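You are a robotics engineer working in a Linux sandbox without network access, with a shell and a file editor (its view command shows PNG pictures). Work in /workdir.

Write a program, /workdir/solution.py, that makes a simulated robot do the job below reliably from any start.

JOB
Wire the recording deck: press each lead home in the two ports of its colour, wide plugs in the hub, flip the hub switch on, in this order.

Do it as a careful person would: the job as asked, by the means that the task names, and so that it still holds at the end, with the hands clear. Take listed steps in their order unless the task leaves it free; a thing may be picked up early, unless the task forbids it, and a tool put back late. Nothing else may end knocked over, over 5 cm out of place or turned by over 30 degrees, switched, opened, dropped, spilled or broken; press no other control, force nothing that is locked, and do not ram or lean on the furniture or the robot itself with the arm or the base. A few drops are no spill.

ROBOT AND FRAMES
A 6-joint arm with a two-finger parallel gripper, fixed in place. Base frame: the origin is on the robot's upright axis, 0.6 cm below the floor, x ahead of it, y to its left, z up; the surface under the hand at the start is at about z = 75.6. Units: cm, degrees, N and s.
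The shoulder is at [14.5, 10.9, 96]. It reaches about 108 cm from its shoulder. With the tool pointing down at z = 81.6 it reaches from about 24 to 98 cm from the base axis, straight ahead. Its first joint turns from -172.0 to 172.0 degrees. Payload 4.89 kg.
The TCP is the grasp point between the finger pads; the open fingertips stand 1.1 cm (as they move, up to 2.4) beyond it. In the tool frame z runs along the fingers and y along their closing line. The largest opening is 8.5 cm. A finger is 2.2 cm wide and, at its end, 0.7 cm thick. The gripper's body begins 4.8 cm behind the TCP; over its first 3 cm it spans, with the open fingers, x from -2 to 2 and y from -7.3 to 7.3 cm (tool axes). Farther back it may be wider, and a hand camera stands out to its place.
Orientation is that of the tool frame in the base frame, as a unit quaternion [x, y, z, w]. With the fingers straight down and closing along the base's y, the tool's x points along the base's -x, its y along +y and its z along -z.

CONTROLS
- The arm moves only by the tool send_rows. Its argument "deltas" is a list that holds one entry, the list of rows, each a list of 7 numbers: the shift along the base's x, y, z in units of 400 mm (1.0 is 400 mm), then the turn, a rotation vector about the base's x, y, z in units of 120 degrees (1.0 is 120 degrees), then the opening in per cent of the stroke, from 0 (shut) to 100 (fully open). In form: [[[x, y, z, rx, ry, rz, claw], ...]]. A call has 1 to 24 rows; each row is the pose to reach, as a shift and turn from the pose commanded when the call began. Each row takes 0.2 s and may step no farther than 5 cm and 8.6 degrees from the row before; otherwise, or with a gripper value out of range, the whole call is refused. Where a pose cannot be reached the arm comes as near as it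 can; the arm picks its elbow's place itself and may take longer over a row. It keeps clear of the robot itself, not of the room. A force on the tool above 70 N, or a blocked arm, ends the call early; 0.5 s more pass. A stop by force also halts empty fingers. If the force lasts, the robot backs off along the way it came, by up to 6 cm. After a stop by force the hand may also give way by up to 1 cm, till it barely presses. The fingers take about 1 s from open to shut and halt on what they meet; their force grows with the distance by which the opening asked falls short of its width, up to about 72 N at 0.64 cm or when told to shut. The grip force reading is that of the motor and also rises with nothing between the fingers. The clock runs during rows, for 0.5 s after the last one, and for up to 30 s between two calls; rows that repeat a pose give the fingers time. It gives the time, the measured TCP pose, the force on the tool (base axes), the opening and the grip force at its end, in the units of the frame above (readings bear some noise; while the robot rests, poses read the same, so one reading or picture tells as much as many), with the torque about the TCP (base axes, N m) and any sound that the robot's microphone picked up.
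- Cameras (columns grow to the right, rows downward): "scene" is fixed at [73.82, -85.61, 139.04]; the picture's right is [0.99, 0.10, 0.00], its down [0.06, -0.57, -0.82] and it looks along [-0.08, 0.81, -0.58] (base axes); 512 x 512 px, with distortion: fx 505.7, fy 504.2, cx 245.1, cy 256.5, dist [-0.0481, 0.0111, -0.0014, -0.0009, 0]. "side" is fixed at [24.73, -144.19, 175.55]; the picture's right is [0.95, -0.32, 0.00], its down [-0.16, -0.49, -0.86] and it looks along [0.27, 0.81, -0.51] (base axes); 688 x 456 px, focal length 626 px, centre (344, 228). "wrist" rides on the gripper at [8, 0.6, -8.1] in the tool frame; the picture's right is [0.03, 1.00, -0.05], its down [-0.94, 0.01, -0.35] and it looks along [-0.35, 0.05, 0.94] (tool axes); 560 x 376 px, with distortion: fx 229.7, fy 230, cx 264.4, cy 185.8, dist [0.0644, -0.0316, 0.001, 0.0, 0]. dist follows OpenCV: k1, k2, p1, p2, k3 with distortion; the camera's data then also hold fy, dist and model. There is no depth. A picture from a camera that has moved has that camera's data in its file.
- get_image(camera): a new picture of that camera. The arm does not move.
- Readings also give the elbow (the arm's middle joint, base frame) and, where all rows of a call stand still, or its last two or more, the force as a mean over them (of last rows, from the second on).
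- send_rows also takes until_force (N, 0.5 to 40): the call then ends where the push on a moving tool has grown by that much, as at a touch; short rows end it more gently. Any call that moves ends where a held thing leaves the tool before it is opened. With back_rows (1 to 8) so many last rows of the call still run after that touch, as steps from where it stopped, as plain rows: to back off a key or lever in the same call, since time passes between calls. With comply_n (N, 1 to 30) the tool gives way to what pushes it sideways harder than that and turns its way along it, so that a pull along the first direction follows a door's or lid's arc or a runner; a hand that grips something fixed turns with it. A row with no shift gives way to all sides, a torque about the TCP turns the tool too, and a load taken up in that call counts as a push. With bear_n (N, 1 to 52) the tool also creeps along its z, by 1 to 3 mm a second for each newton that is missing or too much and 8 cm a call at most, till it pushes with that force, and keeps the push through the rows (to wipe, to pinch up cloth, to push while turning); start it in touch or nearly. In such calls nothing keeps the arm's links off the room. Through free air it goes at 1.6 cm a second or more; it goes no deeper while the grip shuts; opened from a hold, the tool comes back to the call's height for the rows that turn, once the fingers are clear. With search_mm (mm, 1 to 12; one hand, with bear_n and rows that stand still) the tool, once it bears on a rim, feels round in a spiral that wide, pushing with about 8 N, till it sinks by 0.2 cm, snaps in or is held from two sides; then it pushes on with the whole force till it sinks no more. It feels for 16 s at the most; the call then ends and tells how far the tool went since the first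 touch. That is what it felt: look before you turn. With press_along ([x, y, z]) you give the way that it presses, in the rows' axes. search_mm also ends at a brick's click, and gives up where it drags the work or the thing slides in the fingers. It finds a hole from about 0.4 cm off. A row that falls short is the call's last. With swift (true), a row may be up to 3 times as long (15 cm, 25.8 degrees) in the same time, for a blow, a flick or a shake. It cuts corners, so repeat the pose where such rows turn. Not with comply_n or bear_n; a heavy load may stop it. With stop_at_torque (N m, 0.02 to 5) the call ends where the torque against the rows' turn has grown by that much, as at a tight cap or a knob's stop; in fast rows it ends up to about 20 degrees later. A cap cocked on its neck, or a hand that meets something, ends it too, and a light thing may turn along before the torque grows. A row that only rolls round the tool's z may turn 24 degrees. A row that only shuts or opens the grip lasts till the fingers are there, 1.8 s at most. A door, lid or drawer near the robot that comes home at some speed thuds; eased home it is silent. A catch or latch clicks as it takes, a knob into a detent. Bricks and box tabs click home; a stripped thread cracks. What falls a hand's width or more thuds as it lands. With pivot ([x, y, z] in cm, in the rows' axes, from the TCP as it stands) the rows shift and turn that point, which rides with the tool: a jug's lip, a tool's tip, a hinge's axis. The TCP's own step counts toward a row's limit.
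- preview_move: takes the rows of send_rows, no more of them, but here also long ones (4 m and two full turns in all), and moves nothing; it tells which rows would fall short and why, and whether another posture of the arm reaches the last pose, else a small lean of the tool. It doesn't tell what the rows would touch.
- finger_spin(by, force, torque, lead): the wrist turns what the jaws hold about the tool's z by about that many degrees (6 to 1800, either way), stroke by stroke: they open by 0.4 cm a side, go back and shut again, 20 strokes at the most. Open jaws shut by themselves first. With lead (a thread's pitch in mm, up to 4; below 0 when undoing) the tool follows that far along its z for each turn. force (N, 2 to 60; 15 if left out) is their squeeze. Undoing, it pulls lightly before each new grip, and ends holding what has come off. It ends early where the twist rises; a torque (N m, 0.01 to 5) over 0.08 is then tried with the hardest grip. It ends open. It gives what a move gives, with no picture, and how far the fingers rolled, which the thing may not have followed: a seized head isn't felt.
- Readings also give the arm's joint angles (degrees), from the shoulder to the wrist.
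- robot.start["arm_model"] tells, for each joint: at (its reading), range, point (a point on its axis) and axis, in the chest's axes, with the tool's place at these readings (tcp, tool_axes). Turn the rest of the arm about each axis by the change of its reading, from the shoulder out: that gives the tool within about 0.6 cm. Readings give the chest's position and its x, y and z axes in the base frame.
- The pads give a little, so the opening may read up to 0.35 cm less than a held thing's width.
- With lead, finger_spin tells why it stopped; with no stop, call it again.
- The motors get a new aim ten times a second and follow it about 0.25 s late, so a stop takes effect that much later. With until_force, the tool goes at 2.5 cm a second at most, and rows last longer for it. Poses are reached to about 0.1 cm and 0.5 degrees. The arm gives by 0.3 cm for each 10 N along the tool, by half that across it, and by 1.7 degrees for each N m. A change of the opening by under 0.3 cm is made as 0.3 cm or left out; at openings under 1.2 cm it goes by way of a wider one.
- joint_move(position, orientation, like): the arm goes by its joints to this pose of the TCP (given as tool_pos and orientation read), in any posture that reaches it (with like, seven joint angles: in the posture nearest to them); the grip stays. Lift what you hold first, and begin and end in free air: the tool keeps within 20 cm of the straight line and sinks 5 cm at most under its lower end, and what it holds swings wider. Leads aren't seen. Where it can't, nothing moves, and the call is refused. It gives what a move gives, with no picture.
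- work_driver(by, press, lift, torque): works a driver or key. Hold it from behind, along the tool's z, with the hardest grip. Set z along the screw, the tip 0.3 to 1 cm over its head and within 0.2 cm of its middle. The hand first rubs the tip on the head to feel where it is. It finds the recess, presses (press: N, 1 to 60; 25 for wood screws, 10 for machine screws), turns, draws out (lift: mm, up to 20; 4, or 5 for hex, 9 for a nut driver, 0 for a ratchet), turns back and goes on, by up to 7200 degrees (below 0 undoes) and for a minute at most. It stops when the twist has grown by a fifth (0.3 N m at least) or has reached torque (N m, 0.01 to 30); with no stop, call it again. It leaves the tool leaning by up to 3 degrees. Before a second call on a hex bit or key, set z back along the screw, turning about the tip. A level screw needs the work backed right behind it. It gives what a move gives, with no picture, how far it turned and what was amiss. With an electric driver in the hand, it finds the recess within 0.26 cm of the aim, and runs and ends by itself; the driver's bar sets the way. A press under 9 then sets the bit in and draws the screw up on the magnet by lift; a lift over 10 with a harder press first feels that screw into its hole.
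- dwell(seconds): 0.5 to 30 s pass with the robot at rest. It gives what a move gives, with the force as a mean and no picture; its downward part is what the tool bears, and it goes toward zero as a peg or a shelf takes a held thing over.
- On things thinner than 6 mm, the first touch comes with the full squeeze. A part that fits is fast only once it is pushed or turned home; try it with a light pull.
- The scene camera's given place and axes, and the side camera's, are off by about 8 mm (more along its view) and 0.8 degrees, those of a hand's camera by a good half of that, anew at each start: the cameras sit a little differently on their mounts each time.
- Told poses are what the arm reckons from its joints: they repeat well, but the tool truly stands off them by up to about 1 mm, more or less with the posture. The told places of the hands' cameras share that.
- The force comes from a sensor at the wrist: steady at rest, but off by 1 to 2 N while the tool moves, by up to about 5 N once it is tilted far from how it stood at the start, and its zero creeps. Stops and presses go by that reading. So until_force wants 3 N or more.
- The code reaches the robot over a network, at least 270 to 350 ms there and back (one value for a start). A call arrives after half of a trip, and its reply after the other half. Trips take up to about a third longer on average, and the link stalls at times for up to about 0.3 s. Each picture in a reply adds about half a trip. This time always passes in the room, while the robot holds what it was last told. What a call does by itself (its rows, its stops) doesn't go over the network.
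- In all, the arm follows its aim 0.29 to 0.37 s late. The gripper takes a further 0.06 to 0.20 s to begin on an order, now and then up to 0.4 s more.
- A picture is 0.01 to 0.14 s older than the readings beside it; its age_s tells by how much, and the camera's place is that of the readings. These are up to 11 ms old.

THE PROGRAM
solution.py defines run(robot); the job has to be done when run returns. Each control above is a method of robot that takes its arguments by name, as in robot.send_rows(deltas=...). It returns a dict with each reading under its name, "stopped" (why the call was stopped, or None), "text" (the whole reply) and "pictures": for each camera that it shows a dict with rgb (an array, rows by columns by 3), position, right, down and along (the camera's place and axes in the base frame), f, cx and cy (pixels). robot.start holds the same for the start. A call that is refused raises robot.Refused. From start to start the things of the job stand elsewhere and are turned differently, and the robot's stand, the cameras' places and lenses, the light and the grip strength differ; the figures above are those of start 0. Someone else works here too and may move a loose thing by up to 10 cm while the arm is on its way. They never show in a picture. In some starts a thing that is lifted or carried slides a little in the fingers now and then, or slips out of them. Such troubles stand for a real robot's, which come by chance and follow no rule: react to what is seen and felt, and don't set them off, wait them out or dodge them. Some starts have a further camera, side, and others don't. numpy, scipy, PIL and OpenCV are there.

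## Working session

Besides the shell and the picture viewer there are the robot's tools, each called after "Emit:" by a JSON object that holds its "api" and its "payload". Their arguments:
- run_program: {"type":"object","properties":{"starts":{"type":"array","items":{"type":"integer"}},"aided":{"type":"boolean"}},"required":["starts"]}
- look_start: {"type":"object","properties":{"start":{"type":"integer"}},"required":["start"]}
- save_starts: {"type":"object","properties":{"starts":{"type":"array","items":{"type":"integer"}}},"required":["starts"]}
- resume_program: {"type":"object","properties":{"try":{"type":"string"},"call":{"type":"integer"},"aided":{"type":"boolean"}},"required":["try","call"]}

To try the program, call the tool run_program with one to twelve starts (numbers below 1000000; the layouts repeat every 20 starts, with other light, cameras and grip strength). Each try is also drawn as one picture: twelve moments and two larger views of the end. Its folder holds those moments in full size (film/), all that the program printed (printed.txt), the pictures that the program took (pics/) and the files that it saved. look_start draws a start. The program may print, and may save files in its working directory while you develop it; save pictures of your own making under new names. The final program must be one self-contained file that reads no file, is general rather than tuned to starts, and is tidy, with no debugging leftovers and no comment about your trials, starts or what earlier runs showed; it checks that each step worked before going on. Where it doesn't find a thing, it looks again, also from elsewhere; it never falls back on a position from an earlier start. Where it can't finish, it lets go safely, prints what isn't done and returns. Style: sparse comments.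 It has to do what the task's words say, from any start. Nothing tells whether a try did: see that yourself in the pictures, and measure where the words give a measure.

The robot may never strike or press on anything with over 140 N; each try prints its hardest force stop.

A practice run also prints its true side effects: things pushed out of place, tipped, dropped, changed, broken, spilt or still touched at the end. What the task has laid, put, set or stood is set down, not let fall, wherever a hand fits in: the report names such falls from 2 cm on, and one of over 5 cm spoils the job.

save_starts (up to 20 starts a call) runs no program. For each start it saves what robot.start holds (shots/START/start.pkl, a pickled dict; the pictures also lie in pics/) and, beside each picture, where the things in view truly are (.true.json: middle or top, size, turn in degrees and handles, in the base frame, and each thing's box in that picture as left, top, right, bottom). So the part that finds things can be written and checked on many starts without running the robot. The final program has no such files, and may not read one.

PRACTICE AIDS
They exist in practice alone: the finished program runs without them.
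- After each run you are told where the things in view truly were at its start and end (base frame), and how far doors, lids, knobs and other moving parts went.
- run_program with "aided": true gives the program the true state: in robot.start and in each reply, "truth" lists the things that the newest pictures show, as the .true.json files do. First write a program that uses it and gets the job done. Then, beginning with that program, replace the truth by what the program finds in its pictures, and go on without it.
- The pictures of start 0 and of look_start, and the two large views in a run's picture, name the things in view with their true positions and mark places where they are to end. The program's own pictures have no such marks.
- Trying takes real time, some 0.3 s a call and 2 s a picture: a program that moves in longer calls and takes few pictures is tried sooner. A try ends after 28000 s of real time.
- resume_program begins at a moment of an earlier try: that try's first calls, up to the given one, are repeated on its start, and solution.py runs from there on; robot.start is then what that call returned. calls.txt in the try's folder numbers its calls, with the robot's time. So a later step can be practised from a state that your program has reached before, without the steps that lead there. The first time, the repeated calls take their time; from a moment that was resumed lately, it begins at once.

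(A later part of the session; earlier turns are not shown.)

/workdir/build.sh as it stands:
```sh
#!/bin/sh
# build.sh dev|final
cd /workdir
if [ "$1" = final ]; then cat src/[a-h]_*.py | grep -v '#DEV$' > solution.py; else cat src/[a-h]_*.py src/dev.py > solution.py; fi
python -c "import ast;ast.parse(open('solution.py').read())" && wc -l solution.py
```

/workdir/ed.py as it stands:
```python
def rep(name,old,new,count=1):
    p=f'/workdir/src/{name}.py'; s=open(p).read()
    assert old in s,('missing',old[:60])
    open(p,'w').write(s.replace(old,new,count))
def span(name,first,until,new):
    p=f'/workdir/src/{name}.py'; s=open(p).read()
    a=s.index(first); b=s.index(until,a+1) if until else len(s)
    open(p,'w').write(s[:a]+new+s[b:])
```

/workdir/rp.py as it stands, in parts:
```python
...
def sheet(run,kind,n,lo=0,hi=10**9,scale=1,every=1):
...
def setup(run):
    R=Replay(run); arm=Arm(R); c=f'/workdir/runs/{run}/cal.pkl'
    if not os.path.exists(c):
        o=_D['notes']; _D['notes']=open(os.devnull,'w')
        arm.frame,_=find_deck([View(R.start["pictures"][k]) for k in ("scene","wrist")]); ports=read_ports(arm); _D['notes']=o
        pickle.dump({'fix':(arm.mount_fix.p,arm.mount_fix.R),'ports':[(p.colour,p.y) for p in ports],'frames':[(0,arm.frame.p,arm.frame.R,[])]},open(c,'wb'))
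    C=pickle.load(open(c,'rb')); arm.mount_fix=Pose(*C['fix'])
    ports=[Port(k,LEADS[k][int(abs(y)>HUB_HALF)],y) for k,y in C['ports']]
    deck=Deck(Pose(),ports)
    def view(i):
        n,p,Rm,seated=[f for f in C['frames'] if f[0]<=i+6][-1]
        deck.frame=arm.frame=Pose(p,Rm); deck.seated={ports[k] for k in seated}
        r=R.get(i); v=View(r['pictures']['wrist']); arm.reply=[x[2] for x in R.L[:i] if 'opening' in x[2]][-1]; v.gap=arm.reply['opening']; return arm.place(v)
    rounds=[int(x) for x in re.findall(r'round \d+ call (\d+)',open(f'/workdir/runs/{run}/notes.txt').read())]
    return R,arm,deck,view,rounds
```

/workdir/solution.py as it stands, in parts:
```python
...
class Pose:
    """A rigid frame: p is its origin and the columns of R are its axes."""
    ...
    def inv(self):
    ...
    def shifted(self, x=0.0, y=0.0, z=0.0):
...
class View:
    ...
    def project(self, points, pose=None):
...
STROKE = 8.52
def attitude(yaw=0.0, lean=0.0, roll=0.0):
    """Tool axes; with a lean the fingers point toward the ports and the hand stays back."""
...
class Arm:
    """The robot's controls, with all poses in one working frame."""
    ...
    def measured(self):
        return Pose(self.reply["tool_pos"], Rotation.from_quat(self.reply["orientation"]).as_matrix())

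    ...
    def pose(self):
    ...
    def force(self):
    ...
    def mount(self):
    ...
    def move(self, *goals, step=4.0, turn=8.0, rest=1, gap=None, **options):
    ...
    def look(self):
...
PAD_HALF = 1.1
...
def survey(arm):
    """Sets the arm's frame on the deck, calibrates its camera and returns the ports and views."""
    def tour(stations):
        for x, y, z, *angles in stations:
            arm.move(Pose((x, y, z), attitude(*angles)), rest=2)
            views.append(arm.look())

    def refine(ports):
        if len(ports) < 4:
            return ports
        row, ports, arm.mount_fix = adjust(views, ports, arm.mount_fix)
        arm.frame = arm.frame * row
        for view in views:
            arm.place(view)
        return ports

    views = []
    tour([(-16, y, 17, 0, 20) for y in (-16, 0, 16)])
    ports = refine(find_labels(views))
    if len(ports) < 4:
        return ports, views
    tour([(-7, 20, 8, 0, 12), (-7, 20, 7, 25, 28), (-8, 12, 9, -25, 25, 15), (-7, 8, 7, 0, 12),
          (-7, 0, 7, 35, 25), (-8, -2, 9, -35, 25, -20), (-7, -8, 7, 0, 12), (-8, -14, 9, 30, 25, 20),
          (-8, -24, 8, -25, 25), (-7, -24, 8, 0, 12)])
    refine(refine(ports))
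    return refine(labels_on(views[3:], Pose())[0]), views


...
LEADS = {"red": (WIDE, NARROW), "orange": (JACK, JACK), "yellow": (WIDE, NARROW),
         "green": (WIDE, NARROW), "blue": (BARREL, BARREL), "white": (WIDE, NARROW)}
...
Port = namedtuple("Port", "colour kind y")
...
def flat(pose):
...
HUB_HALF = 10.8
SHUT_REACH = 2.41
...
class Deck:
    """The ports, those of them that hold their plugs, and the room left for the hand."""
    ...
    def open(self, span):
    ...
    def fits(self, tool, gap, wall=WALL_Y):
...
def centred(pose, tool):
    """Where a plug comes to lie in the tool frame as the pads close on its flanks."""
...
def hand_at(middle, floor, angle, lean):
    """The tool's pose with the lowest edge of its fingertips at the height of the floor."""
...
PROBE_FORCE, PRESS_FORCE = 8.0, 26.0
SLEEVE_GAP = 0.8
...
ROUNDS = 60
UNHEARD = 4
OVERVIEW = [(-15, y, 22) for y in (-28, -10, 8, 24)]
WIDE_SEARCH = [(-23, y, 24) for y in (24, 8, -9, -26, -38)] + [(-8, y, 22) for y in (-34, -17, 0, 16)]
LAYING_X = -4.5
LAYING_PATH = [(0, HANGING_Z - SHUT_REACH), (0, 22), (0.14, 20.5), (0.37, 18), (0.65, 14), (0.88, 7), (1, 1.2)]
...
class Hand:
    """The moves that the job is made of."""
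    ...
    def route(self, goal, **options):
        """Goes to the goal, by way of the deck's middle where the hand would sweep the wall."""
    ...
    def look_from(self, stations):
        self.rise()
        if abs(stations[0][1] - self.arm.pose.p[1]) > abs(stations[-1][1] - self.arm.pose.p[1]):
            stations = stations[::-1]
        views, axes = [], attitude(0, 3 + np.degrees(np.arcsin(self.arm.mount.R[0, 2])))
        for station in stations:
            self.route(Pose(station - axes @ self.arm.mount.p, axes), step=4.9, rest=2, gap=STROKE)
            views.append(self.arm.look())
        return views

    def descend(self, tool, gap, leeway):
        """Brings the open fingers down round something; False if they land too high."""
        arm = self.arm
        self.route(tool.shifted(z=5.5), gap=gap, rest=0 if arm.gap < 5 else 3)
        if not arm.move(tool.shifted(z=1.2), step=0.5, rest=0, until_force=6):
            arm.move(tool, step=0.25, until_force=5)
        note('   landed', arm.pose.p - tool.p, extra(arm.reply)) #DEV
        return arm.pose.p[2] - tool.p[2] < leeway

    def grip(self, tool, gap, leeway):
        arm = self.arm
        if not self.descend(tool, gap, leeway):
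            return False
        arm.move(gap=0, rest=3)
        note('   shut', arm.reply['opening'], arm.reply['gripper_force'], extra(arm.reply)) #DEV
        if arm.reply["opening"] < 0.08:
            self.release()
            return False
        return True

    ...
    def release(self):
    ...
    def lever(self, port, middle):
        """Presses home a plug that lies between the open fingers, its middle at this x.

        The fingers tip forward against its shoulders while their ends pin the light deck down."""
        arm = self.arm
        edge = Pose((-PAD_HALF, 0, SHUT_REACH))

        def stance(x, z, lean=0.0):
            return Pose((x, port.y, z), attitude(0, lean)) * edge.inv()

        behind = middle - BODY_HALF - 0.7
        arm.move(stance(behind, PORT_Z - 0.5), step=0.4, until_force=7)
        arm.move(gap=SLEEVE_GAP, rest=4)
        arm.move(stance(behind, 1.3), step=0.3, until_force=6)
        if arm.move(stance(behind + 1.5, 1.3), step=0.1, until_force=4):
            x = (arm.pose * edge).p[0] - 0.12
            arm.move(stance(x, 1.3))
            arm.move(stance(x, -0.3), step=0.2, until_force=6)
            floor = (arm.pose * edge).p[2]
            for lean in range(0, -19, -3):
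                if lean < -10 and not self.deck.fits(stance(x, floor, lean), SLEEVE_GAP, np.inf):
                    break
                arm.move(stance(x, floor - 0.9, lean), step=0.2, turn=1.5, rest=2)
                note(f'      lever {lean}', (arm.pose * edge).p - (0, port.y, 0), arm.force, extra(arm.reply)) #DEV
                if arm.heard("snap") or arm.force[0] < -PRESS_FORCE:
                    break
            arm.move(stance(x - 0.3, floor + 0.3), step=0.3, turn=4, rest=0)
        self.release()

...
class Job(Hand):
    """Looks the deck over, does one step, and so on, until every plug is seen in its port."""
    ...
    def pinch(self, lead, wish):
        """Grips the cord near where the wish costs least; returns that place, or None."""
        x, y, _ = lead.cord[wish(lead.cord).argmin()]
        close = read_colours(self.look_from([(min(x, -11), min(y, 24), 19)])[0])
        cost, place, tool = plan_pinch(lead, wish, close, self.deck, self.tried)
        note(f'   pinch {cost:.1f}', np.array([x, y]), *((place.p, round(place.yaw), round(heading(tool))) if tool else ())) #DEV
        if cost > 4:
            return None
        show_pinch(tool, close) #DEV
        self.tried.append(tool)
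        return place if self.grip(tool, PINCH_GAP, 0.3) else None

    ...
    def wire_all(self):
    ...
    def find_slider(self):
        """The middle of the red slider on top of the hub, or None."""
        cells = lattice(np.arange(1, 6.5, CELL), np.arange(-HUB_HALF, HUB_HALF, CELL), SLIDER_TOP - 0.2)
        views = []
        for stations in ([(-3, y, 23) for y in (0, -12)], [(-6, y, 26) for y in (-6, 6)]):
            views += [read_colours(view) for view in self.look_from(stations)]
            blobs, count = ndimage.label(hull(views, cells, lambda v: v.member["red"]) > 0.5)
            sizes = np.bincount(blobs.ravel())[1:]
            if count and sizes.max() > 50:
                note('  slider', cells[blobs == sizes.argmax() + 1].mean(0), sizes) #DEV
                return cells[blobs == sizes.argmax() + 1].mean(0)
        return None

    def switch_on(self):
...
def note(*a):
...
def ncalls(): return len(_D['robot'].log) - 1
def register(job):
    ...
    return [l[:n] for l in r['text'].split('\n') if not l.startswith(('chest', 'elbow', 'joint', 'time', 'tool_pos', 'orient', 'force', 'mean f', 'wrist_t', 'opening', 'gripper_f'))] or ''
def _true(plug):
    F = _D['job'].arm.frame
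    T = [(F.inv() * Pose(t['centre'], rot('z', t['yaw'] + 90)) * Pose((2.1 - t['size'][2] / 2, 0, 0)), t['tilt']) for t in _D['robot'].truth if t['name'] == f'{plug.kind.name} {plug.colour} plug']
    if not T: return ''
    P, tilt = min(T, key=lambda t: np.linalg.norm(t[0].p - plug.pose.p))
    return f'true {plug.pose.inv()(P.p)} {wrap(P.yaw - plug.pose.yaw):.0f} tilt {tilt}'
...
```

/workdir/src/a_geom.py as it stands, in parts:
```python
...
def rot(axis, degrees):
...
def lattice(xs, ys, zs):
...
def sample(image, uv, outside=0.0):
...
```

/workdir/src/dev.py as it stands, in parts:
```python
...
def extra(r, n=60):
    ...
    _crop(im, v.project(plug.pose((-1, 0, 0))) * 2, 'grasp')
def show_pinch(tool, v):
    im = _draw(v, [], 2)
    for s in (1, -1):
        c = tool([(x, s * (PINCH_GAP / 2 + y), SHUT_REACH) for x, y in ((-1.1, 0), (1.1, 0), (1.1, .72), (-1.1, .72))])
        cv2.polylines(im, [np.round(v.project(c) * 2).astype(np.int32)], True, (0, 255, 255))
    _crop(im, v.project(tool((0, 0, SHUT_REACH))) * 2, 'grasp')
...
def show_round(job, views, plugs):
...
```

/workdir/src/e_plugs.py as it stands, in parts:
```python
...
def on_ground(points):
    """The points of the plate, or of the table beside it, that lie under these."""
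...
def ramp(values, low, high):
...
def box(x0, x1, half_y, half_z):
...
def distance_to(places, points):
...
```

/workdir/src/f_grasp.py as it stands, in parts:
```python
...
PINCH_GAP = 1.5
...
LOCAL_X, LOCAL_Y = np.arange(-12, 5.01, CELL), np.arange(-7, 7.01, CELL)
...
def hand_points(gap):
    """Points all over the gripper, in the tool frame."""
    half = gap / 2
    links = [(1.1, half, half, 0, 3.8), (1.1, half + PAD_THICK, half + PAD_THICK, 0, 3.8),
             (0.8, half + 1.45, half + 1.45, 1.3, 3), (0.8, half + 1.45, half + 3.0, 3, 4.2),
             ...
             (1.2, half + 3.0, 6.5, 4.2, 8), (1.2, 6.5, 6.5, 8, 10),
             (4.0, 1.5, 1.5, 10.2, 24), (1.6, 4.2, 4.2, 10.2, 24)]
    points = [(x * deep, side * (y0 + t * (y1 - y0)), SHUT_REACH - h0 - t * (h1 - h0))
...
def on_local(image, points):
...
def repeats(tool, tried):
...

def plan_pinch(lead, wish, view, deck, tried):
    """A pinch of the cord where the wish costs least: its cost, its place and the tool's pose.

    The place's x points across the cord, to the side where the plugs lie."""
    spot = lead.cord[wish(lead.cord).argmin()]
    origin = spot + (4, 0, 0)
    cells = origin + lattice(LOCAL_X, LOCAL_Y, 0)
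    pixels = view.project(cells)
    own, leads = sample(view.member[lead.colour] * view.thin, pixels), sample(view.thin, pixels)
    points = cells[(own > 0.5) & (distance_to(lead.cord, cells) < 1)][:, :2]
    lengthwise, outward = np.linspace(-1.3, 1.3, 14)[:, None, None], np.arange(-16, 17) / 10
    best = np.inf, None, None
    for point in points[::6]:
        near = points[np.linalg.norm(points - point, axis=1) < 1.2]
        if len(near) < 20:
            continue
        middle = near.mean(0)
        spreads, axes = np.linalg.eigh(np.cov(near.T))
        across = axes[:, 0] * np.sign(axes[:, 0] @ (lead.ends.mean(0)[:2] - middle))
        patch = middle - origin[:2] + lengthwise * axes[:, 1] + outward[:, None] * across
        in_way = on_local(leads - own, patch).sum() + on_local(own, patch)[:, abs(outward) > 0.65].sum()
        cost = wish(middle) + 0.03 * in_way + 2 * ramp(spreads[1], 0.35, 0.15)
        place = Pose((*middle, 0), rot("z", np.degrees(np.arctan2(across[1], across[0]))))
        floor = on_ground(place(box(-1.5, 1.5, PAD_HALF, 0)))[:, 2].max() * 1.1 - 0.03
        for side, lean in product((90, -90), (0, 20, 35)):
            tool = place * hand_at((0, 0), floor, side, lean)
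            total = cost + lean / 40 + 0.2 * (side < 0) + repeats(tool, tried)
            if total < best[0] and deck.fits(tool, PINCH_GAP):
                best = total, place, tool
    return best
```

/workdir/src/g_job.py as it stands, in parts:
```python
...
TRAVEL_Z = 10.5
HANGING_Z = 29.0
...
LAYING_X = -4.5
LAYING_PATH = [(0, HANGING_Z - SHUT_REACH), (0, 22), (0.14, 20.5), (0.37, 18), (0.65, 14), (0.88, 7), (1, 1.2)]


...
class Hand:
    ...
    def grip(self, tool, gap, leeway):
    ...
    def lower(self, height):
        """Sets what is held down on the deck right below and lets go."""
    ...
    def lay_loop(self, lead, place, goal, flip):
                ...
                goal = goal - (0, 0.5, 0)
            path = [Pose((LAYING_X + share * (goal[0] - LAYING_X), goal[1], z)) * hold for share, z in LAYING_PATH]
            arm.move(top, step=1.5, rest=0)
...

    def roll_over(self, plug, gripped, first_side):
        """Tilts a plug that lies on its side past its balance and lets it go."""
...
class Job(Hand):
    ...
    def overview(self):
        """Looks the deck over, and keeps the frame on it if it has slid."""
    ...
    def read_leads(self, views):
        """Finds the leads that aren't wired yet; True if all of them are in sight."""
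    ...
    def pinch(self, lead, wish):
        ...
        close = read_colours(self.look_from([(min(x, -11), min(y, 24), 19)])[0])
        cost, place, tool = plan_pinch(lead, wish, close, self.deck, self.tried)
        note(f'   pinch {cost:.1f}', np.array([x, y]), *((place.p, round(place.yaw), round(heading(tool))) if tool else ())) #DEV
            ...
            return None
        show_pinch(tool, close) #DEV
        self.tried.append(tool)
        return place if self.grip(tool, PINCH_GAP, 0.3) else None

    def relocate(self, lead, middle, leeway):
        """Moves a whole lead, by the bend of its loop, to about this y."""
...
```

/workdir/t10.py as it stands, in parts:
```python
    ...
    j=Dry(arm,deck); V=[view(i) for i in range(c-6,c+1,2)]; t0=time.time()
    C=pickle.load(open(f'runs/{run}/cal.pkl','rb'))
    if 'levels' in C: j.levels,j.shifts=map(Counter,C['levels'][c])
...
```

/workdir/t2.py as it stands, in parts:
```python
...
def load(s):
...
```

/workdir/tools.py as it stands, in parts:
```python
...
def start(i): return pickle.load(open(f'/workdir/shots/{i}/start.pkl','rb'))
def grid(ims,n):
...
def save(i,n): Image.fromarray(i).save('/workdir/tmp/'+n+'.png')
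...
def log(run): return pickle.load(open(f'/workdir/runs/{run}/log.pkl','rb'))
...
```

```bash
cd /workdir && cat > t14.py <<'E'
from rp import *
for spec in sys.argv[1:]:
    run,lo,hi=spec.split(':'); lo,hi=int(lo),int(hi); print(spec)
    R,arm,deck,view,rounds=setup(run)
    view([r for r in rounds if r<=lo][-1])
    for i in range(lo,hi):
        n,k,r=R.L[i]
        if n=='send_rows':
            arm.reply=r; P=arm.pose; e=P((-1.1,0,2.41))
            if e[2]<0.2 and e[0]>-4.5:
                F=np.array(r['force'])@arm.frame.R; T=np.array(r['wrist_torque'])@arm.frame.R*100+np.cross(P.p-e,F)
                print(i,e,f'{np.degrees(np.arcsin(P.R[0,2])):.1f}',F,f'P {-T[1]/2.8:.1f}',r['opening'],extra(r,30))
E
python t14.py 015_start3:390:402 015_start1:365:380 015_start3:700:718 015_start1:270:295 015_start3:510:526 015_start3:660:679
```

```text
015_start3:390:402
394 [-2.74 27.44 -0.01] -0.1 [ 0.64 -0.21  1.1 ] P -2.2 0.73 ['stopped in row 10: the force o']
395 [-2.74 27.45 -0.02] 0.0 [-4.67 -1.81 17.6 ] P -7.7 0.73 
396 [-2.74 27.44  0.  ] -2.7 [-5.17 -2.3  18.  ] P -1.8 0.73 
397 [-2.74 27.46 -0.01] -5.2 [-5.53 -2.94 17.4 ] P 5.5 0.73 
398 [-2.79 27.46 -0.01] -8.2 [-6.44 -2.72 15.8 ] P 11.2 0.73 
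399 [-2.85 27.47 -0.  ] -11.2 [-11.89  -4.33  19.  ] P 16.6 0.73 
400 [-2.97 27.47 -0.01] -14.6 [-11.39  -2.7   20.  ] P 15.7 0.73 
015_start1:365:380
371 [-2.89 27.5   0.18] -0.2 [-1.97 -0.34  0.8 ] P 1.6 0.8 ['stopped in row 10: the force o']
372 [-2.85 27.37  0.03] 0.2 [-5.01 -2.71 14.8 ] P -7.8 0.88 
373 [-2.84 27.43 -0.01] -2.4 [-6.61 -1.19 15.2 ] P 2.6 0.8 
374 [-2.85 27.42 -0.01] -5.1 [-7.59 -2.21 15.4 ] P 6.9 0.84 
375 [-2.91 27.41 -0.  ] -8.7 [-11.56  -1.88  15.5 ] P 16.3 0.8 
376 [-2.95 27.38  0.01] -11.5 [-11.9   -1.52  15.2 ] P 14.3 0.8 
377 [-2.98 27.39  0.01] -14.5 [-10.43  -2.05  16.3 ] P 12.8 0.8 
015_start3:700:718
710 [ -3.12 -20.49   0.05] -0.1 [-0.07 -0.07  0.9 ] P 0.7 0.73 ['stopped in row 9: the force on']
711 [ -3.13 -20.49   0.04] 0.0 [-5.88  1.32 19.7 ] P -4.5 0.73 
712 [ -3.09 -20.48   0.03] -2.2 [-7.5   1.38 19.9 ] P 10.5 0.73 
713 [ -3.15 -20.5    0.03] -4.9 [-9.62  1.09 20.4 ] P 19.0 0.73 
714 [ -3.27 -20.54   0.02] -8.0 [-15.06  -0.01  21.7 ] P 28.3 0.73 
015_start1:270:295
281 [-2.82 21.01  0.02] 0.1 [-0.24  0.37 -0.4 ] P 3.1 0.8 ['stopped in row 10: the force o']
282 [-2.81 21.01  0.01] -0.0 [-5.42 -0.11 18.7 ] P -8.5 0.8 
283 [-2.84 21.03 -0.  ] -2.2 [-7.57 -0.66 19.6 ] P 12.9 0.8 
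284 [-2.83 21.03 -0.  ] -5.2 [-7.41 -0.34 19.8 ] P 12.0 0.8 
285 [-2.81 21.02  0.02] -8.3 [-8.19 -0.53 19.7 ] P 13.3 0.8 ['heard: snap']
015_start3:510:526
516 [-2.75 27.46  0.01] 0.0 [-0.92  0.07  5.4 ] P -3.6 0.73 
517 [-2.74 27.45  0.02] 0.1 [-3.88 -1.34 16.1 ] P -9.1 0.73 
518 [-2.74 27.45 -0.03] -2.8 [-4.45 -1.91 17.  ] P 4.0 0.73 
519 [-2.76 27.48 -0.01] -5.3 [-7.63 -1.71 17.3 ] P 14.6 0.73 
520 [-2.84 27.49 -0.01] -8.6 [-9.19 -1.43 17.5 ] P 15.7 0.73 
521 [-2.87 27.52 -0.01] -11.4 [-10.82   0.05  18.2 ] P 15.7 0.73 
522 [-2.89 27.49  0.  ] -14.5 [-11.53   0.33  17.3 ] P 15.5 0.73 ['heard: snap']
015_start3:660:679
671 [ -3.18 -14.44   0.04] 0.0 [ 0.64 -0.07  1.5 ] P -1.4 0.73 ['stopped in row 10: the force o']
672 [ -3.19 -14.45   0.03] 0.0 [-8.21  2.4  20.9 ] P -6.2 0.73 
673 [ -3.18 -14.47   0.02] -2.4 [-7.71  2.76 20.8 ] P 2.4 0.73 
674 [ -3.18 -14.49   0.04] -5.4 [-9.34  2.68 21.2 ] P 12.4 0.73 
675 [ -3.17 -14.5    0.02] -8.4 [-8.35  1.27 20.7 ] P 10.7 0.73 ['heard: snap']
```

```bash
cd /workdir && cp -r src src_015 && cat > mkres.py <<'E'
# mkres.py EXPERIMENT|- ROUNDS run:call ...   (resume with call-1)
import sys,pickle,re,subprocess,numpy as np
from tools import log
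exp,rounds=sys.argv[1],int(sys.argv[2]); S={}
for spec in sys.argv[3:]:
    run,c=spec.split(':'); c=int(c); C=pickle.load(open(f'runs/{run}/cal.pkl','rb')); L=log(run)
    n,p,R,seated=[f for f in C['frames'] if f[0]==c][0]
    latched=int(re.search(rf'call {c} .*latched (\d+)',open(f'runs/{run}/notes.txt').read())[1])
    S[L[c-1][2]['time']]=dict(at=list(L[c-1][2]['tool_pos']),frame=(p.tolist(),R.tolist()),fix=[a.tolist() for a in C['fix']],told=[a.tolist() for a in C['told']],ports=[(k,float(y)) for k,y in C['ports']],
        seated=seated,latched=latched,levels=[{k:int(v) for k,v in d.items()} for d in C['levels'][c]],home=(list(L[0][2]['tool_pos']),list(L[0][2]['orientation'])))
subprocess.run(['./build.sh','dev'])
open('solution.py','a').write(f'''
DEV_ROUNDS = {rounds}
_S = {S!r}
def experiment(job):
    if job.wire_all(): print('switch', job.switch_on())
def _run(robot):
    s = _S[min(_S, key=lambda t: abs(t - robot.start['time']) / 20 + np.linalg.norm(np.subtract(_S[t]['at'], robot.start['tool_pos'])))]
    arm = Arm.__new__(Arm); arm.robot = robot; arm.reply = robot.start
    arm.aim = arm.measured(); arm.gap = robot.start['opening']; arm.latched = s['latched']
    arm.home = Pose(s['home'][0], Rotation.from_quat(s['home'][1]).as_matrix())
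    arm.frame, arm.mount_fix, arm.told_mount = Pose(*s['frame']), Pose(*s['fix']), Pose(*s['told'])
    ports = [Port(k, LEADS[k][int(abs(y) > HUB_HALF)], y) for k, y in s['ports']]
    job = Job(arm, Deck(arm.frame, ports)); job.deck.seated = {{ports[k] for k in s['seated']}}
    job.levels, job.shifts = map(Counter, s['levels'])
    register(job); experiment(job)
''' + (open(f'src/{exp}.py').read() if exp!='-' else ''))
E
cat > e1.py <<'E'
from ed import *
rep('g_job','''OVERVIEW = [(-15, y, 22) for y in (-28, -10, 8, 24)]
WIDE_SEARCH = [(-23, y, 24) for y in (24, 8, -9, -26, -38)] + [(-8, y, 22) for y in (-34, -17, 0, 16)]
''','''# Stations for looking: the camera's place and the tool's lean.
OVERVIEW = [(-17, y, 22, -21) if k % 2 else (-14, y, 21, 0) for k, y in enumerate(np.linspace(-28, 24, 7))]
WIDE_SEARCH = [(-23, y, 24, -21) for y in (24, 8, -9, -26, -38)] + [(-10, y, 22, 0) for y in (-36, -19, -2, 15)]
''')
rep('g_job','''        views, axes = [], attitude(0, 3 + np.degrees(np.arcsin(self.arm.mount.R[0, 2])))
        for station in stations:
            self.route(Pose(station - axes @ self.arm.mount.p, axes), step=4.9, rest=2, gap=STROKE)
''','''        views = []
        for *place, lean in stations:
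            self.route(Pose(place, attitude(0, lean)) * Pose(-self.arm.mount.p), step=4.9, rest=2, gap=STROKE)
''')
rep('g_job','self.look_from([(min(x, -11), min(y, 24), 19)])','self.look_from([(min(x, -11), min(y, 24), 19, -18)])')
rep('g_job','([(-3, y, 23) for y in (0, -12)], [(-6, y, 26) for y in (-6, 6)])','([(-2, y, 23, -10) for y in (0, -12)], [(-6, y, 26, 0) for y in (-6, 6)])')
span('g_job','''        if arm.move(stance(behind + 1.5, 1.3), step=0.1, until_force=4):''','''        self.release()

    def seated_grip''','''        for bearing in (1.4, 2.1, 2.1):
            arm.move(stance(behind, 0.3), step=0.3, turn=4, until_force=20)
            if not arm.move(stance(behind + 1.5, 0.3), step=0.1, until_force=6) or arm.latched > latched:
                break
            x = (arm.pose * edge).p[0]
            for lean in range(0, -19, -3):
                if lean < -10 and not self.deck.fits(stance(x, 0, lean), SLEEVE_GAP, np.inf):
                    break
                arm.move(stance(x, -bearing, lean), step=0.3, turn=1.5, rest=2)
                note(f'      lever {lean}', (arm.pose * edge).p - (0, port.y, 0), arm.force, leverage(arm), extra(arm.reply)) #DEV
                if arm.latched > latched or arm.force[0] < -PRESS_FORCE:
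                    break
            behind = x - 0.1
            arm.move(stance(behind, 0.3), step=0.4, turn=4, rest=0)
            if arm.latched > latched:
                break
''')
rep('g_job','''        arm = self.arm
        edge = Pose((-PAD_HALF, 0, SHUT_REACH))
''','''        arm, latched = self.arm, self.arm.latched
        edge = Pose((-PAD_HALF, 0, SHUT_REACH))
''')
rep('g_job','''        arm.move(stance(behind, 1.3), step=0.3, until_force=6)
        for bearing in (1.4, 2.1, 2.1):
            arm.move(stance(behind, 0.3), step=0.3, turn=4, until_force=20)
''','''        arm.move(stance(behind, 0.3), step=0.3, until_force=6)
        for bearing in (1.4, 2.1, 2.1):
''')
rep('dev','''def _true(plug):''','''def leverage(arm):
    e = arm.pose((-1.1, 0, 2.41)); F = np.array(arm.reply['force']) @ arm.frame.R
    return f"P {-(np.array(arm.reply['wrist_torque']) @ arm.frame.R * 100 + np.cross(arm.pose.p - e, F))[1] / 2.8:.0f}"
def _true(plug):''')
E
python e1.py
cat > src/x5.py <<'E'

def _roll(self, plug, gripped, first_side):
    arm = self.arm
    axis = flat(gripped * centred(plug.pose, gripped))
    self.release()
    arm.move(gripped.shifted(z=4), step=1)
    tools = [axis * hand_at((-3.3, -0.25 * first_side), 0, a, 0) for a in (90, -90, 0)]
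    tool = next(t for t in tools if self.deck.fits(t, 0))
    self.route(tool.shifted(z=4), gap=0, rest=3)
    ims = []
    def shot(s):
        aim = arm.aim; v = arm.look(); arm.aim = aim
        note('   roll', s, (axis.inv() * arm.pose).p - (0, 0, 2.41), arm.force, extra(arm.reply, 20), _true(plug._replace(pose=axis)))
        q = v.project(axis((-1, 0, 0.5))) * 2
        ims.append(cv2.getRectSubPix(cv2.resize(np.uint8(v.rgb), None, fx=2, fy=2, interpolation=cv2.INTER_CUBIC), (260, 160), (float(q[0]), float(q[1]))))
    arm.move(tool.shifted(z=1.5), step=0.6); shot('above')
    arm.move(tool.shifted(z=0.2), step=0.2, rest=2); shot('down')
    for d in (0.35, 0.7, 1.0):
        arm.move(tool.shifted(*(axis.R[:2, 1] * d * first_side), 0.2), step=0.1, rest=2); shot(d)
    arm.move(arm.pose.shifted(z=1.5), step=0.15, rest=3); shot('up')
    _Im.fromarray(np.hstack(ims)).save(f'd{ncalls():04d}_roll.jpg', quality=90)
Hand.roll_over = _roll
E
python mkres.py x5 3 015_start0:229 015_start4:411 015_start3:371 015_start3:686 015_start1:348
```

```text
1767 solution.py
```

Emit:
{"api": "resume_program", "payload": {"try": "015_start0", "call": 228, "aided": true}}

```text
start 0: the program ran to its end; ended at 806 s after 125 calls; force stops 0; side effects: none; picture: runs/016_start0/film.png
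truly, at the start (base frame, cm): red lead middle [72.9, -19.7, 77.0]; wide red plug middle [82.7, -25.2, 77.2], turned -99.0 degrees; narrow red plug middle [78.8, -27.9, 77.2], turned -125.0 degrees; yellow lead middle [81.9, 14.6, 77.0]; wide yellow plug middle [90.8, 8.2, 77.2], turned -145.0 degrees; narrow yellow plug middle [88.7, 6.3, 77.2], turned -133.0 degrees; green lead middle [64.1, -41.5, 77.1]; wide green plug middle [71.7, -41.0, 77.2], turned -112.0 degrees; narrow green plug middle [75.8, -40.3, 77.3], turned -117.0 degrees; white lead middle [75.3, -12.3, 77.1]; wide white plug middle [85.7, -14.2, 77.2], turned -57.0 degrees; narrow white plug middle [85.0, -9.7, 77.2], turned -80.0 degrees; orange lead middle [69.0, -27.1, 77.1]; round orange plug middle [80.0, -30.7, 77.3], turned -110.0 degrees; round orange plug middle [77.8, -33.3, 77.3], turned -108.0 degrees; blue lead middle [73.6, -2.6, 77.0]
truly, at the end (base frame, cm): red lead middle [72.9, -19.7, 77.0]; wide red plug middle [82.7, -25.2, 77.2], turned -99.0 degrees; narrow red plug middle [78.8, -27.9, 77.2], turned -125.0 degrees; yellow lead middle [70.3, 1.1, 78.1]; wide yellow plug middle [80.6, -3.1, 78.0], turned -103.0 degrees; narrow yellow plug middle [76.2, 3.4, 77.4], turned 51.0 degrees; green lead middle [78.3, -2.2, 77.9]; wide green plug middle [87.4, -9.2, 79.2], turned 76.0 degrees; narrow green plug middle [88.7, -3.4, 79.2], turned 77.0 degrees; white lead middle [63.5, -36.0, 77.2]; wide white plug middle [74.5, -36.3, 77.2], turned 76.0 degrees; narrow white plug middle [73.3, -37.6, 77.3], turned 76.0 degrees; orange lead middle [65.3, -41.6, 77.1]; round orange plug middle [77.2, -41.1, 77.3], turned -97.0 degrees; round orange plug middle [74.6, -48.3,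 76.1], turned -104.0 degrees; blue lead middle [63.7, -40.0, 77.0]
```

```bash
cd /workdir && grep -v '^   \(wide\|narrow\|close\|landed\|seat\)' runs/016_start0/notes.txt | cut -c1-140 | tail -42; python - <<'E'
from rp import *
a=sheet('016_start0','roll',1); b=sheet('016_start0','round',2)
save(grid([a,b],1)[np.r_[0:a.shape[0],b.shape[0]:2*b.shape[0]]],'a')
E
```

```text
frame [ 86.73 -17.96  76.77] -13.1 [ 7.02  0.59 -6.67] b-27.16 o-20.48 w-14.49 w-8.49 o-5.10 b-1.70 r1.70 y5.09 g8.49 g14.49 y20.99 r27.48
  shift [0. 0. 0.] [0. 0. 0.] 19 17
round 0 call 14 t 595 seated 2 latched 2 slid 0.0
  plan 1.2 B[-30,-23]2 O[-33,-24]1 R[-12,-0]2 W[-24,-20]2 Y[12,18]2
  -> wide yellow to 5.1
   grasp cost 0.08 firm True body True gap 2.74 [-0.15  0.    0.22] skew 0 lean 8 z 0.87 true [-0.4   0.16  0.04] 1 tilt 90
   shut 0.88 71.8 ['stops so far: 3']
   roll above [-3.23 -0.24  1.53] [-0.09 -0.94 -0.  ] ['stops so far: 3'] true [-0.35  0.31  1.04] -4 tilt 90
   roll down [-3.27 -0.21  0.52] [-2.05 -0.32  6.07] ['stops so far: 3'] true [-0.42  0.2   1.44] 35 tilt 111
   roll 0.35 [-3.22  0.08  0.45] [-1.1  -1.03  5.82] ['stops so far: 3'] true [-0.43  0.21  1.44] 26 tilt 114
   roll 0.7 [-3.22  0.44  0.38] [ 0.1  -1.58  3.58] ['stops so far: 3'] true [-0.57  0.27  1.54] 15 tilt 118
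   roll 1.0 [-3.25  0.7   0.3 ] [ 0.39 -1.48  2.35] ['stops so far: 3'] true [-0.2   1.51  0.75] 2 tilt 103
   roll up [-3.22  0.6   1.77] [-0.56 -0.82 -0.77] ['stops so far: 3'] true [-0.36  0.72  1.34] 17 tilt 104
   FAILED
  shift [0. 0. 0.] [0. 0. 0.] 18 18
round 1 call 51 t 664 seated 2 latched 2 slid 0.0
  plan 1.2 B[-31,-23]2 O[-33,-24]1 R[-12,-0]2 W[-24,-20]2 Y[12,18]2
  -> narrow yellow to 21.0
   grasp cost 1.26 firm True body True gap 1.94 [-0.8   0.2   0.51] skew -0 lean 2 z 0.45 true [-0.35 -0.    0.2 ] 156 tilt 90
   shut 0.88 71.8 ['stops so far: 3']
   roll above [-3.25 -0.23  1.53] [-0.33 -0.8  -0.1 ] ['stops so far: 3'] true [-0.39  0.08  0.65] 178 tilt 90
   roll down [-3.28 -0.23  0.32] [ 0.01 -0.53  2.07] ['stops so far: 3'] true [-0.49  0.07  1.15] 90 tilt 112
   roll 0.35 [-3.25  0.05  0.29] [-0.24 -1.43  2.24] ['stops so far: 3'] true [-0.51  0.27  1.15] 87 tilt 114
   roll 0.7 [-3.23  0.42  0.28] [-0.13 -1.54  1.75] ['stops so far: 3'] true [-0.55  0.56  1.15] 86 tilt 116
   roll 1.0 [-3.33  0.75  0.29] [ 0.06 -1.22  1.83] ['stops so far: 3'] true [-0.59  0.86  1.15] 83 tilt 116
   roll up [-3.32  0.77  1.83] [-0.13 -0.59 -0.27] ['stops so far: 3'] true [-0.31  1.    0.65] 170 tilt 90
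   FAILED
  shift [0. 0. 0.] [ 0. -0.  0.] 21 17
round 2 call 88 t 735 seated 2 latched 2 slid 0.0
  plan 1.2 B[-30,-23]2 O[-33,-24]1 R[-12,-0]2 W[-24,-20]2 Y[12,20]2
  -> narrow yellow to 21.0
   grasp cost 0.50 firm True body True gap 3.17 [-0.36  0.2   0.22] skew -25 lean 8 z 0.79 true [-0.05  0.22 -0.14] 174 tilt 90
   shut 0.88 71.4 ['stops so far: 3']
   roll above [-3.22  0.24  1.55] [-0.06 -0.63 -0.1 ] ['stops so far: 3'] true [-0.01 -0.01  0.75] -178 tilt 90
   roll down [-3.25  0.25  0.32] [-0.7  -0.33  2.67] ['stops so far: 3'] true [-0.21  0.09  1.05] 93 tilt 110
   roll 0.35 [-3.3  -0.03  0.33] [0.24 0.3  2.53] ['stops so far: 3'] true [-0.23 -0.05  1.05] 97 tilt 110
   roll 0.7 [-3.27 -0.42  0.32] [-0.53  0.58  2.08] ['stops so far: 3'] true [-0.22 -0.41  1.05] 98 tilt 110
   roll 1.0 [-3.25 -0.71  0.32] [-0.35  0.47  2.45] ['stops so far: 3'] true [-0.18 -0.63  1.05] 99 tilt 110
   roll up [-3.25 -0.67  1.82] [-0.34 -0.34 -0.74] ['stops so far: 3'] true [-0.04 -0.65  0.65] 178 tilt 90
   FAILED
  shift [0. 0. 0.] [ 0. -0.  0.] 18 18
round 3 call 125 t 805 seated 2 latched 2 slid 0.0
```

View /workdir/tmp/a.png

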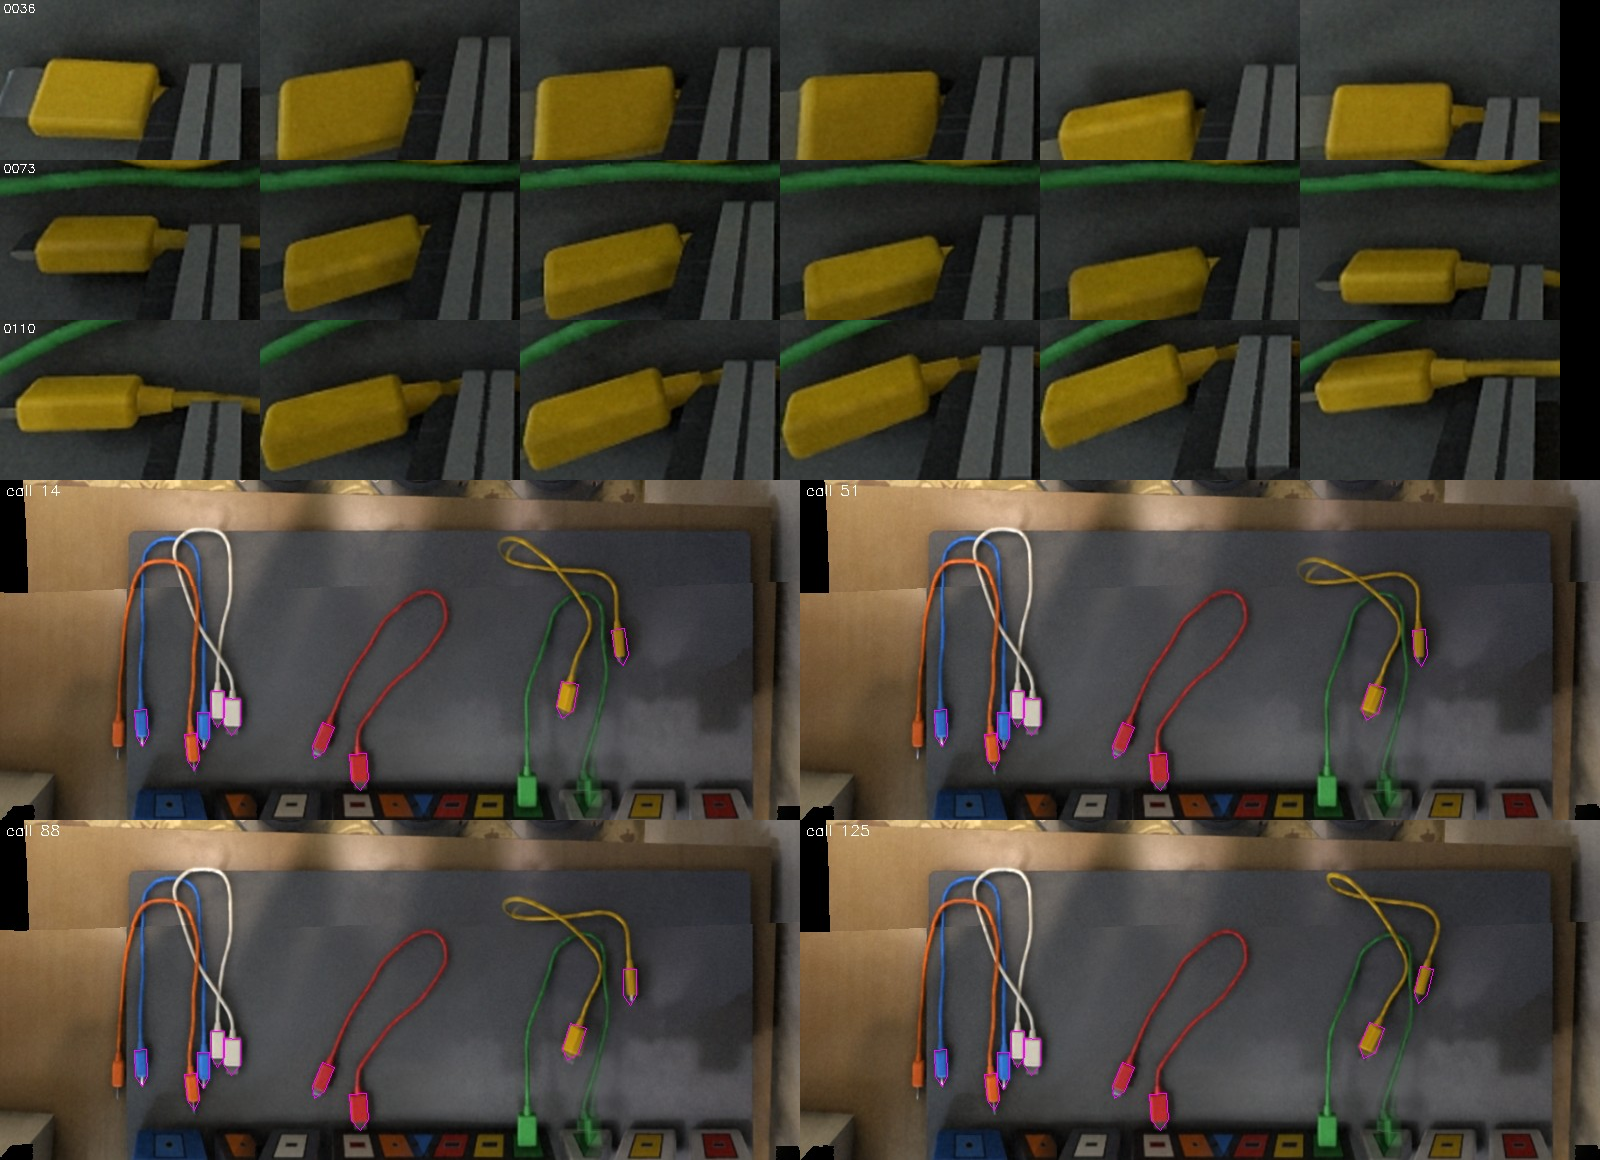

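```bash
cd /workdir && cat > e2.py <<'E'
from ed import *
span('f_grasp','def plan_pinch(',None,'''def plan_pinch(lead, wish, view, deck, tried):
    """A pinch of the cord where the wish costs least: its cost, place, tool pose and opening.

    The place's x points across the cord, to the side where the plugs lie."""
    spot = lead.cord[wish(lead.cord).argmin()]
    origin = spot + (4, 0, 0)
    cells = origin + lattice(LOCAL_X, LOCAL_Y, 0)
    pixels = view.project(cells)
    own, leads = sample(view.member[lead.colour] * view.thin, pixels), sample(view.thin, pixels)
    points = cells[(own > 0.5) & (distance_to(lead.cord, cells) < 1)][:, :2]
    lengthwise, outward = np.linspace(-1.3, 1.3, 14)[:, None, None], np.arange(-23, 24) / 10
    best = np.inf, None, None, 0
    for point in points[::6]:
        near = points[np.linalg.norm(points - point, axis=1) < 1.2]
        if len(near) < 20:
            continue
        middle = near.mean(0)
        spreads, axes = np.linalg.eigh(np.cov(near.T))
        across = axes[:, 0] * np.sign(axes[:, 0] @ (lead.ends.mean(0)[:2] - middle))
        patch = middle - origin[:2] + lengthwise * axes[:, 1] + outward[:, None] * across
        others, itself = on_local(leads - own, patch).sum(0), on_local(own, patch).sum(0)
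        in_way, gap = min(((others + itself * (abs(outward) > gap / 2 - 0.1))[abs(outward) < gap / 2 + 0.9].sum() - gap, gap)
                          for gap in (PINCH_GAP, 2.1, 2.8))
        cost = wish(middle) + 0.03 * in_way + 2 * ramp(spreads[1], 0.35, 0.15)
        place = Pose((*middle, 0), rot("z", np.degrees(np.arctan2(across[1], across[0]))))
        floor = on_ground(place(box(-1.5, 1.5, PAD_HALF, 0)))[:, 2].max() * 1.1 - 0.03
        for side, lean in product((90, -90), (0, 20, 35)):
            tool = place * hand_at((0, 0), floor, side, lean)
            total = cost + lean / 40 + 0.2 * (side < 0) + repeats(tool, tried)
            if total < best[0] and deck.fits(tool, gap):
                best = total, place, tool, gap
    return best
''')
rep('g_job','cost, place, tool = plan_pinch','cost, place, tool, gap = plan_pinch')
rep('g_job','show_pinch(tool, close)','show_pinch(tool, close, gap)')
rep('g_job','self.grip(tool, PINCH_GAP, 0.3)','self.grip(tool, gap, 0.5)')
rep('dev','def show_pinch(tool, v):','def show_pinch(tool, v, gap):')
rep('dev','s * (PINCH_GAP / 2 + y)','s * (gap / 2 + y)')
rep('f_grasp','(4.0, 1.5, 1.5, 10.2, 24), (1.6, 4.2, 4.2, 10.2, 24)]','(4.0, 1.5, 1.5, 10.2, 24), (1.6, 4.2, 4.2, 10.2, 24), (4.5, 4.5, 4.5, 24, 34)]')
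rep('g_job','''LAYING_PATH = [(0, HANGING_Z - SHUT_REACH), (0, 22), (0.14, 20.5), (0.37, 18), (0.65, 14), (0.88, 7), (1, 1.2)]
''','''# For laying a loop down: the share of the way, the height, and the hand's tilt if the loop is turned over.
LAYING_PATH = [(0, HANGING_Z - SHUT_REACH, 45), (0, 22, 45), (0.14, 20.5, 45), (0.37, 18, 50), (0.65, 14, 55),
               (0.88, 7, 60), (0.96, 4, 60)]
''')
span('g_job','''            path = [Pose((LAYING_X''','''    def roll_over''','''            path = [Pose((LAYING_X + share * (goal[0] - LAYING_X), goal[1], z), rot("y", -tilt * flip)) * hold
                    for share, z, tilt in LAYING_PATH]
            arm.move(top, step=1.5, rest=0)
            self.route(Pose(path[0].p - (4, 0, 0), hold.R), step=2.2, rest=0)
            arm.move(path[0], step=0.8, turn=5, rest=4)
            arm.move(*path[1:], step=1.3, rest=0)
            if flip:
                note('   laid', arm.pose.p - path[-1].p, arm.reply['joint angles'], extra(arm.reply)) #DEV
                self.release()
                arm.move(arm.pose * Pose((0, 0, -4)), Pose(goal + (0, 0, TRAVEL_Z + 2), hold.R), step=1, rest=0)
                return
            arm.move(Pose(goal + (0, 0, 0.9)) * hold, step=1.3, rest=0)
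        self.lower(gripped.p[2] + 0.2)

''')
E
python e2.py
cat > src/x6.py <<'E'

def experiment(job):
    Deck.crossed = lambda s, lead, frame=None: flip
    for colour, y, flip in [('yellow', 24, False), ('red', -5, True), ('red', -5, True), ('red', -5, True), ('white', -16, False), (None, 0, 0)]:
        views = job.overview(); job.read_leads(views); show_round(job, views, job.plugs)
        if colour: job.relocate(next(l for l in job.leads if l.colour == colour), y, 2.5)
E
python mkres.py x6 3 015_start0:229
```

```text
1778 solution.py
```

Emit:
{"api": "resume_program", "payload": {"try": "015_start0", "call": 228, "aided": true}}

```text
start 0: the program ran to its end; ended at 976 s after 160 calls; force stops 0; side effects: none; picture: runs/017_start0/film.png
truly, at the start (base frame, cm): red lead middle [72.9, -19.7, 77.0]; wide red plug middle [82.7, -25.2, 77.2], turned -99.0 degrees; narrow red plug middle [78.8, -27.9, 77.2], turned -125.0 degrees; yellow lead middle [81.9, 14.6, 77.0]; wide yellow plug middle [90.8, 8.2, 77.2], turned -145.0 degrees; narrow yellow plug middle [88.7, 6.3, 77.2], turned -133.0 degrees; green lead middle [64.1, -41.5, 77.1]; wide green plug middle [71.7, -41.0, 77.2], turned -112.0 degrees; narrow green plug middle [75.8, -40.3, 77.3], turned -117.0 degrees; white lead middle [75.3, -12.3, 77.1]; wide white plug middle [85.7, -14.2, 77.2], turned -57.0 degrees; narrow white plug middle [85.0, -9.7, 77.2], turned -80.0 degrees; orange lead middle [69.0, -27.1, 77.1]; round orange plug middle [80.0, -30.7, 77.3], turned -110.0 degrees; round orange plug middle [77.8, -33.3, 77.3], turned -108.0 degrees; blue lead middle [73.6, -2.6, 77.0]
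truly, at the end (base frame, cm): red lead middle [69.6, -15.9, 77.1]; wide red plug middle [80.4, -20.3, 77.2], turned 52.0 degrees; narrow red plug middle [79.5, -15.1, 77.2], turned 74.0 degrees; yellow lead middle [74.0, 13.5, 77.9]; wide yellow plug middle [82.5, 12.6, 77.7], turned -126.0 degrees; narrow yellow plug middle [82.1, 9.6, 77.4], turned 128.0 degrees; green lead middle [78.0, -2.9, 77.9]; wide green plug middle [87.4, -9.2, 79.2], turned 77.0 degrees; narrow green plug middle [88.7, -3.4, 79.2], turned 78.0 degrees; white lead middle [66.1, -27.7, 77.1]; wide white plug middle [77.1, -33.8, 77.2], turned 53.0 degrees; narrow white plug middle [75.9, -25.0, 77.2], turned 81.0 degrees; orange lead middle [65.2, -42.1, 76.8]; round orange plug middle [77.2, -41.1, 77.3], turned -93.0 degrees; round orange plug middle [74.6, -48.3, 76.1], turned -104.0 degrees; blue lead middle [63.7, -40.1, 77.1]
```

```bash
cd /workdir && grep -v '^ *\(wide\|narrow\|close\|shift\|seat\)' runs/017_start0/notes.txt | cut -c1-140 | tail -42; python - <<'E'
from rp import *
save(sheet('017_start0','round',2,scale=.75),'a')
E
```

```text
frame [ 86.73 -17.96  76.77] -13.1 [ 7.02  0.59 -6.67] b-27.16 o-20.48 w-14.49 w-8.49 o-5.10 b-1.70 r1.70 y5.09 g8.49 g14.49 y20.99 r27.48
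  -> move yellow [-25.  24.]
   pinch 1.5 [-25.1   6. ] [-23.2    7.67   0.  ] -29 61
   landed [ 0.05 -0.03  0.33] ['stops so far: 3', 'stopped in row 6: the force on the tool changed by as much a']
   shut 0.16 71.6 ['stops so far: 3']
   up 0.16 [-0.2  -0.46 -0.7 ] flip False ['stops so far: 3']
  -> move red [-25.   -4.5]
   pinch 0.1 [-19.4   0.3] [-19.47  -0.32   0.  ] -36 54
   landed [0.07 0.01 0.  ] ['stops so far: 3']
   shut 0.24 71.7 ['stops so far: 3']
   up 0.2 [-0.34 -0.29 -0.5 ] flip True ['stops so far: 3']
   laid [ 0.04 -0.04 -0.04] [-41.2, 47.6, 0.0, 137.9, 242.4, 66.0, 75.1] ['stops so far: 3']
  -> move red [-25.5  -7. ]
   pinch 0.0 [-25.1  -5.5] [-24.86  -5.56   0.  ] 10 100
   landed [0.05 0.04 0.02] ['stops so far: 3']
   shut 0.24 71.6 ['stops so far: 3']
   up 0.2 [-0.15 -0.24 -0.4 ] flip True ['stops so far: 3']
   laid [0.05 0.09 0.  ] [-45.0, 46.9, 0.0, 138.6, 240.8, 63.2, 72.1] ['stops so far: 3']
  -> move red [-25.5  -3. ]
   pinch 0.0 [-25.7  -7.9] [-25.5   -8.06   0.  ] 8 98
   landed [ 0.04 -0.    0.01] ['stops so far: 3']
   shut 0.24 71.8 ['stops so far: 3']
   up 0.16 [-0.76 -0.28 -1.3 ] flip True ['stops so far: 3']
   laid [0.04 0.04 0.05] [-38.9, 47.1, 0.0, 138.9, 242.7, 68.0, 76.0] ['stops so far: 3']
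  -> move white [-25.  -14.5]
   pinch 0.3 [-26.2 -24.3] [-26.   -22.97   0.  ] -8 82
   landed [-0.01  0.01  0.04] ['stops so far: 3']
   shut 0.16 72.0 ['stops so far: 3']
   up 0.12 [-0.32 -0.38 -1.2 ] flip False ['stops so far: 3']
```

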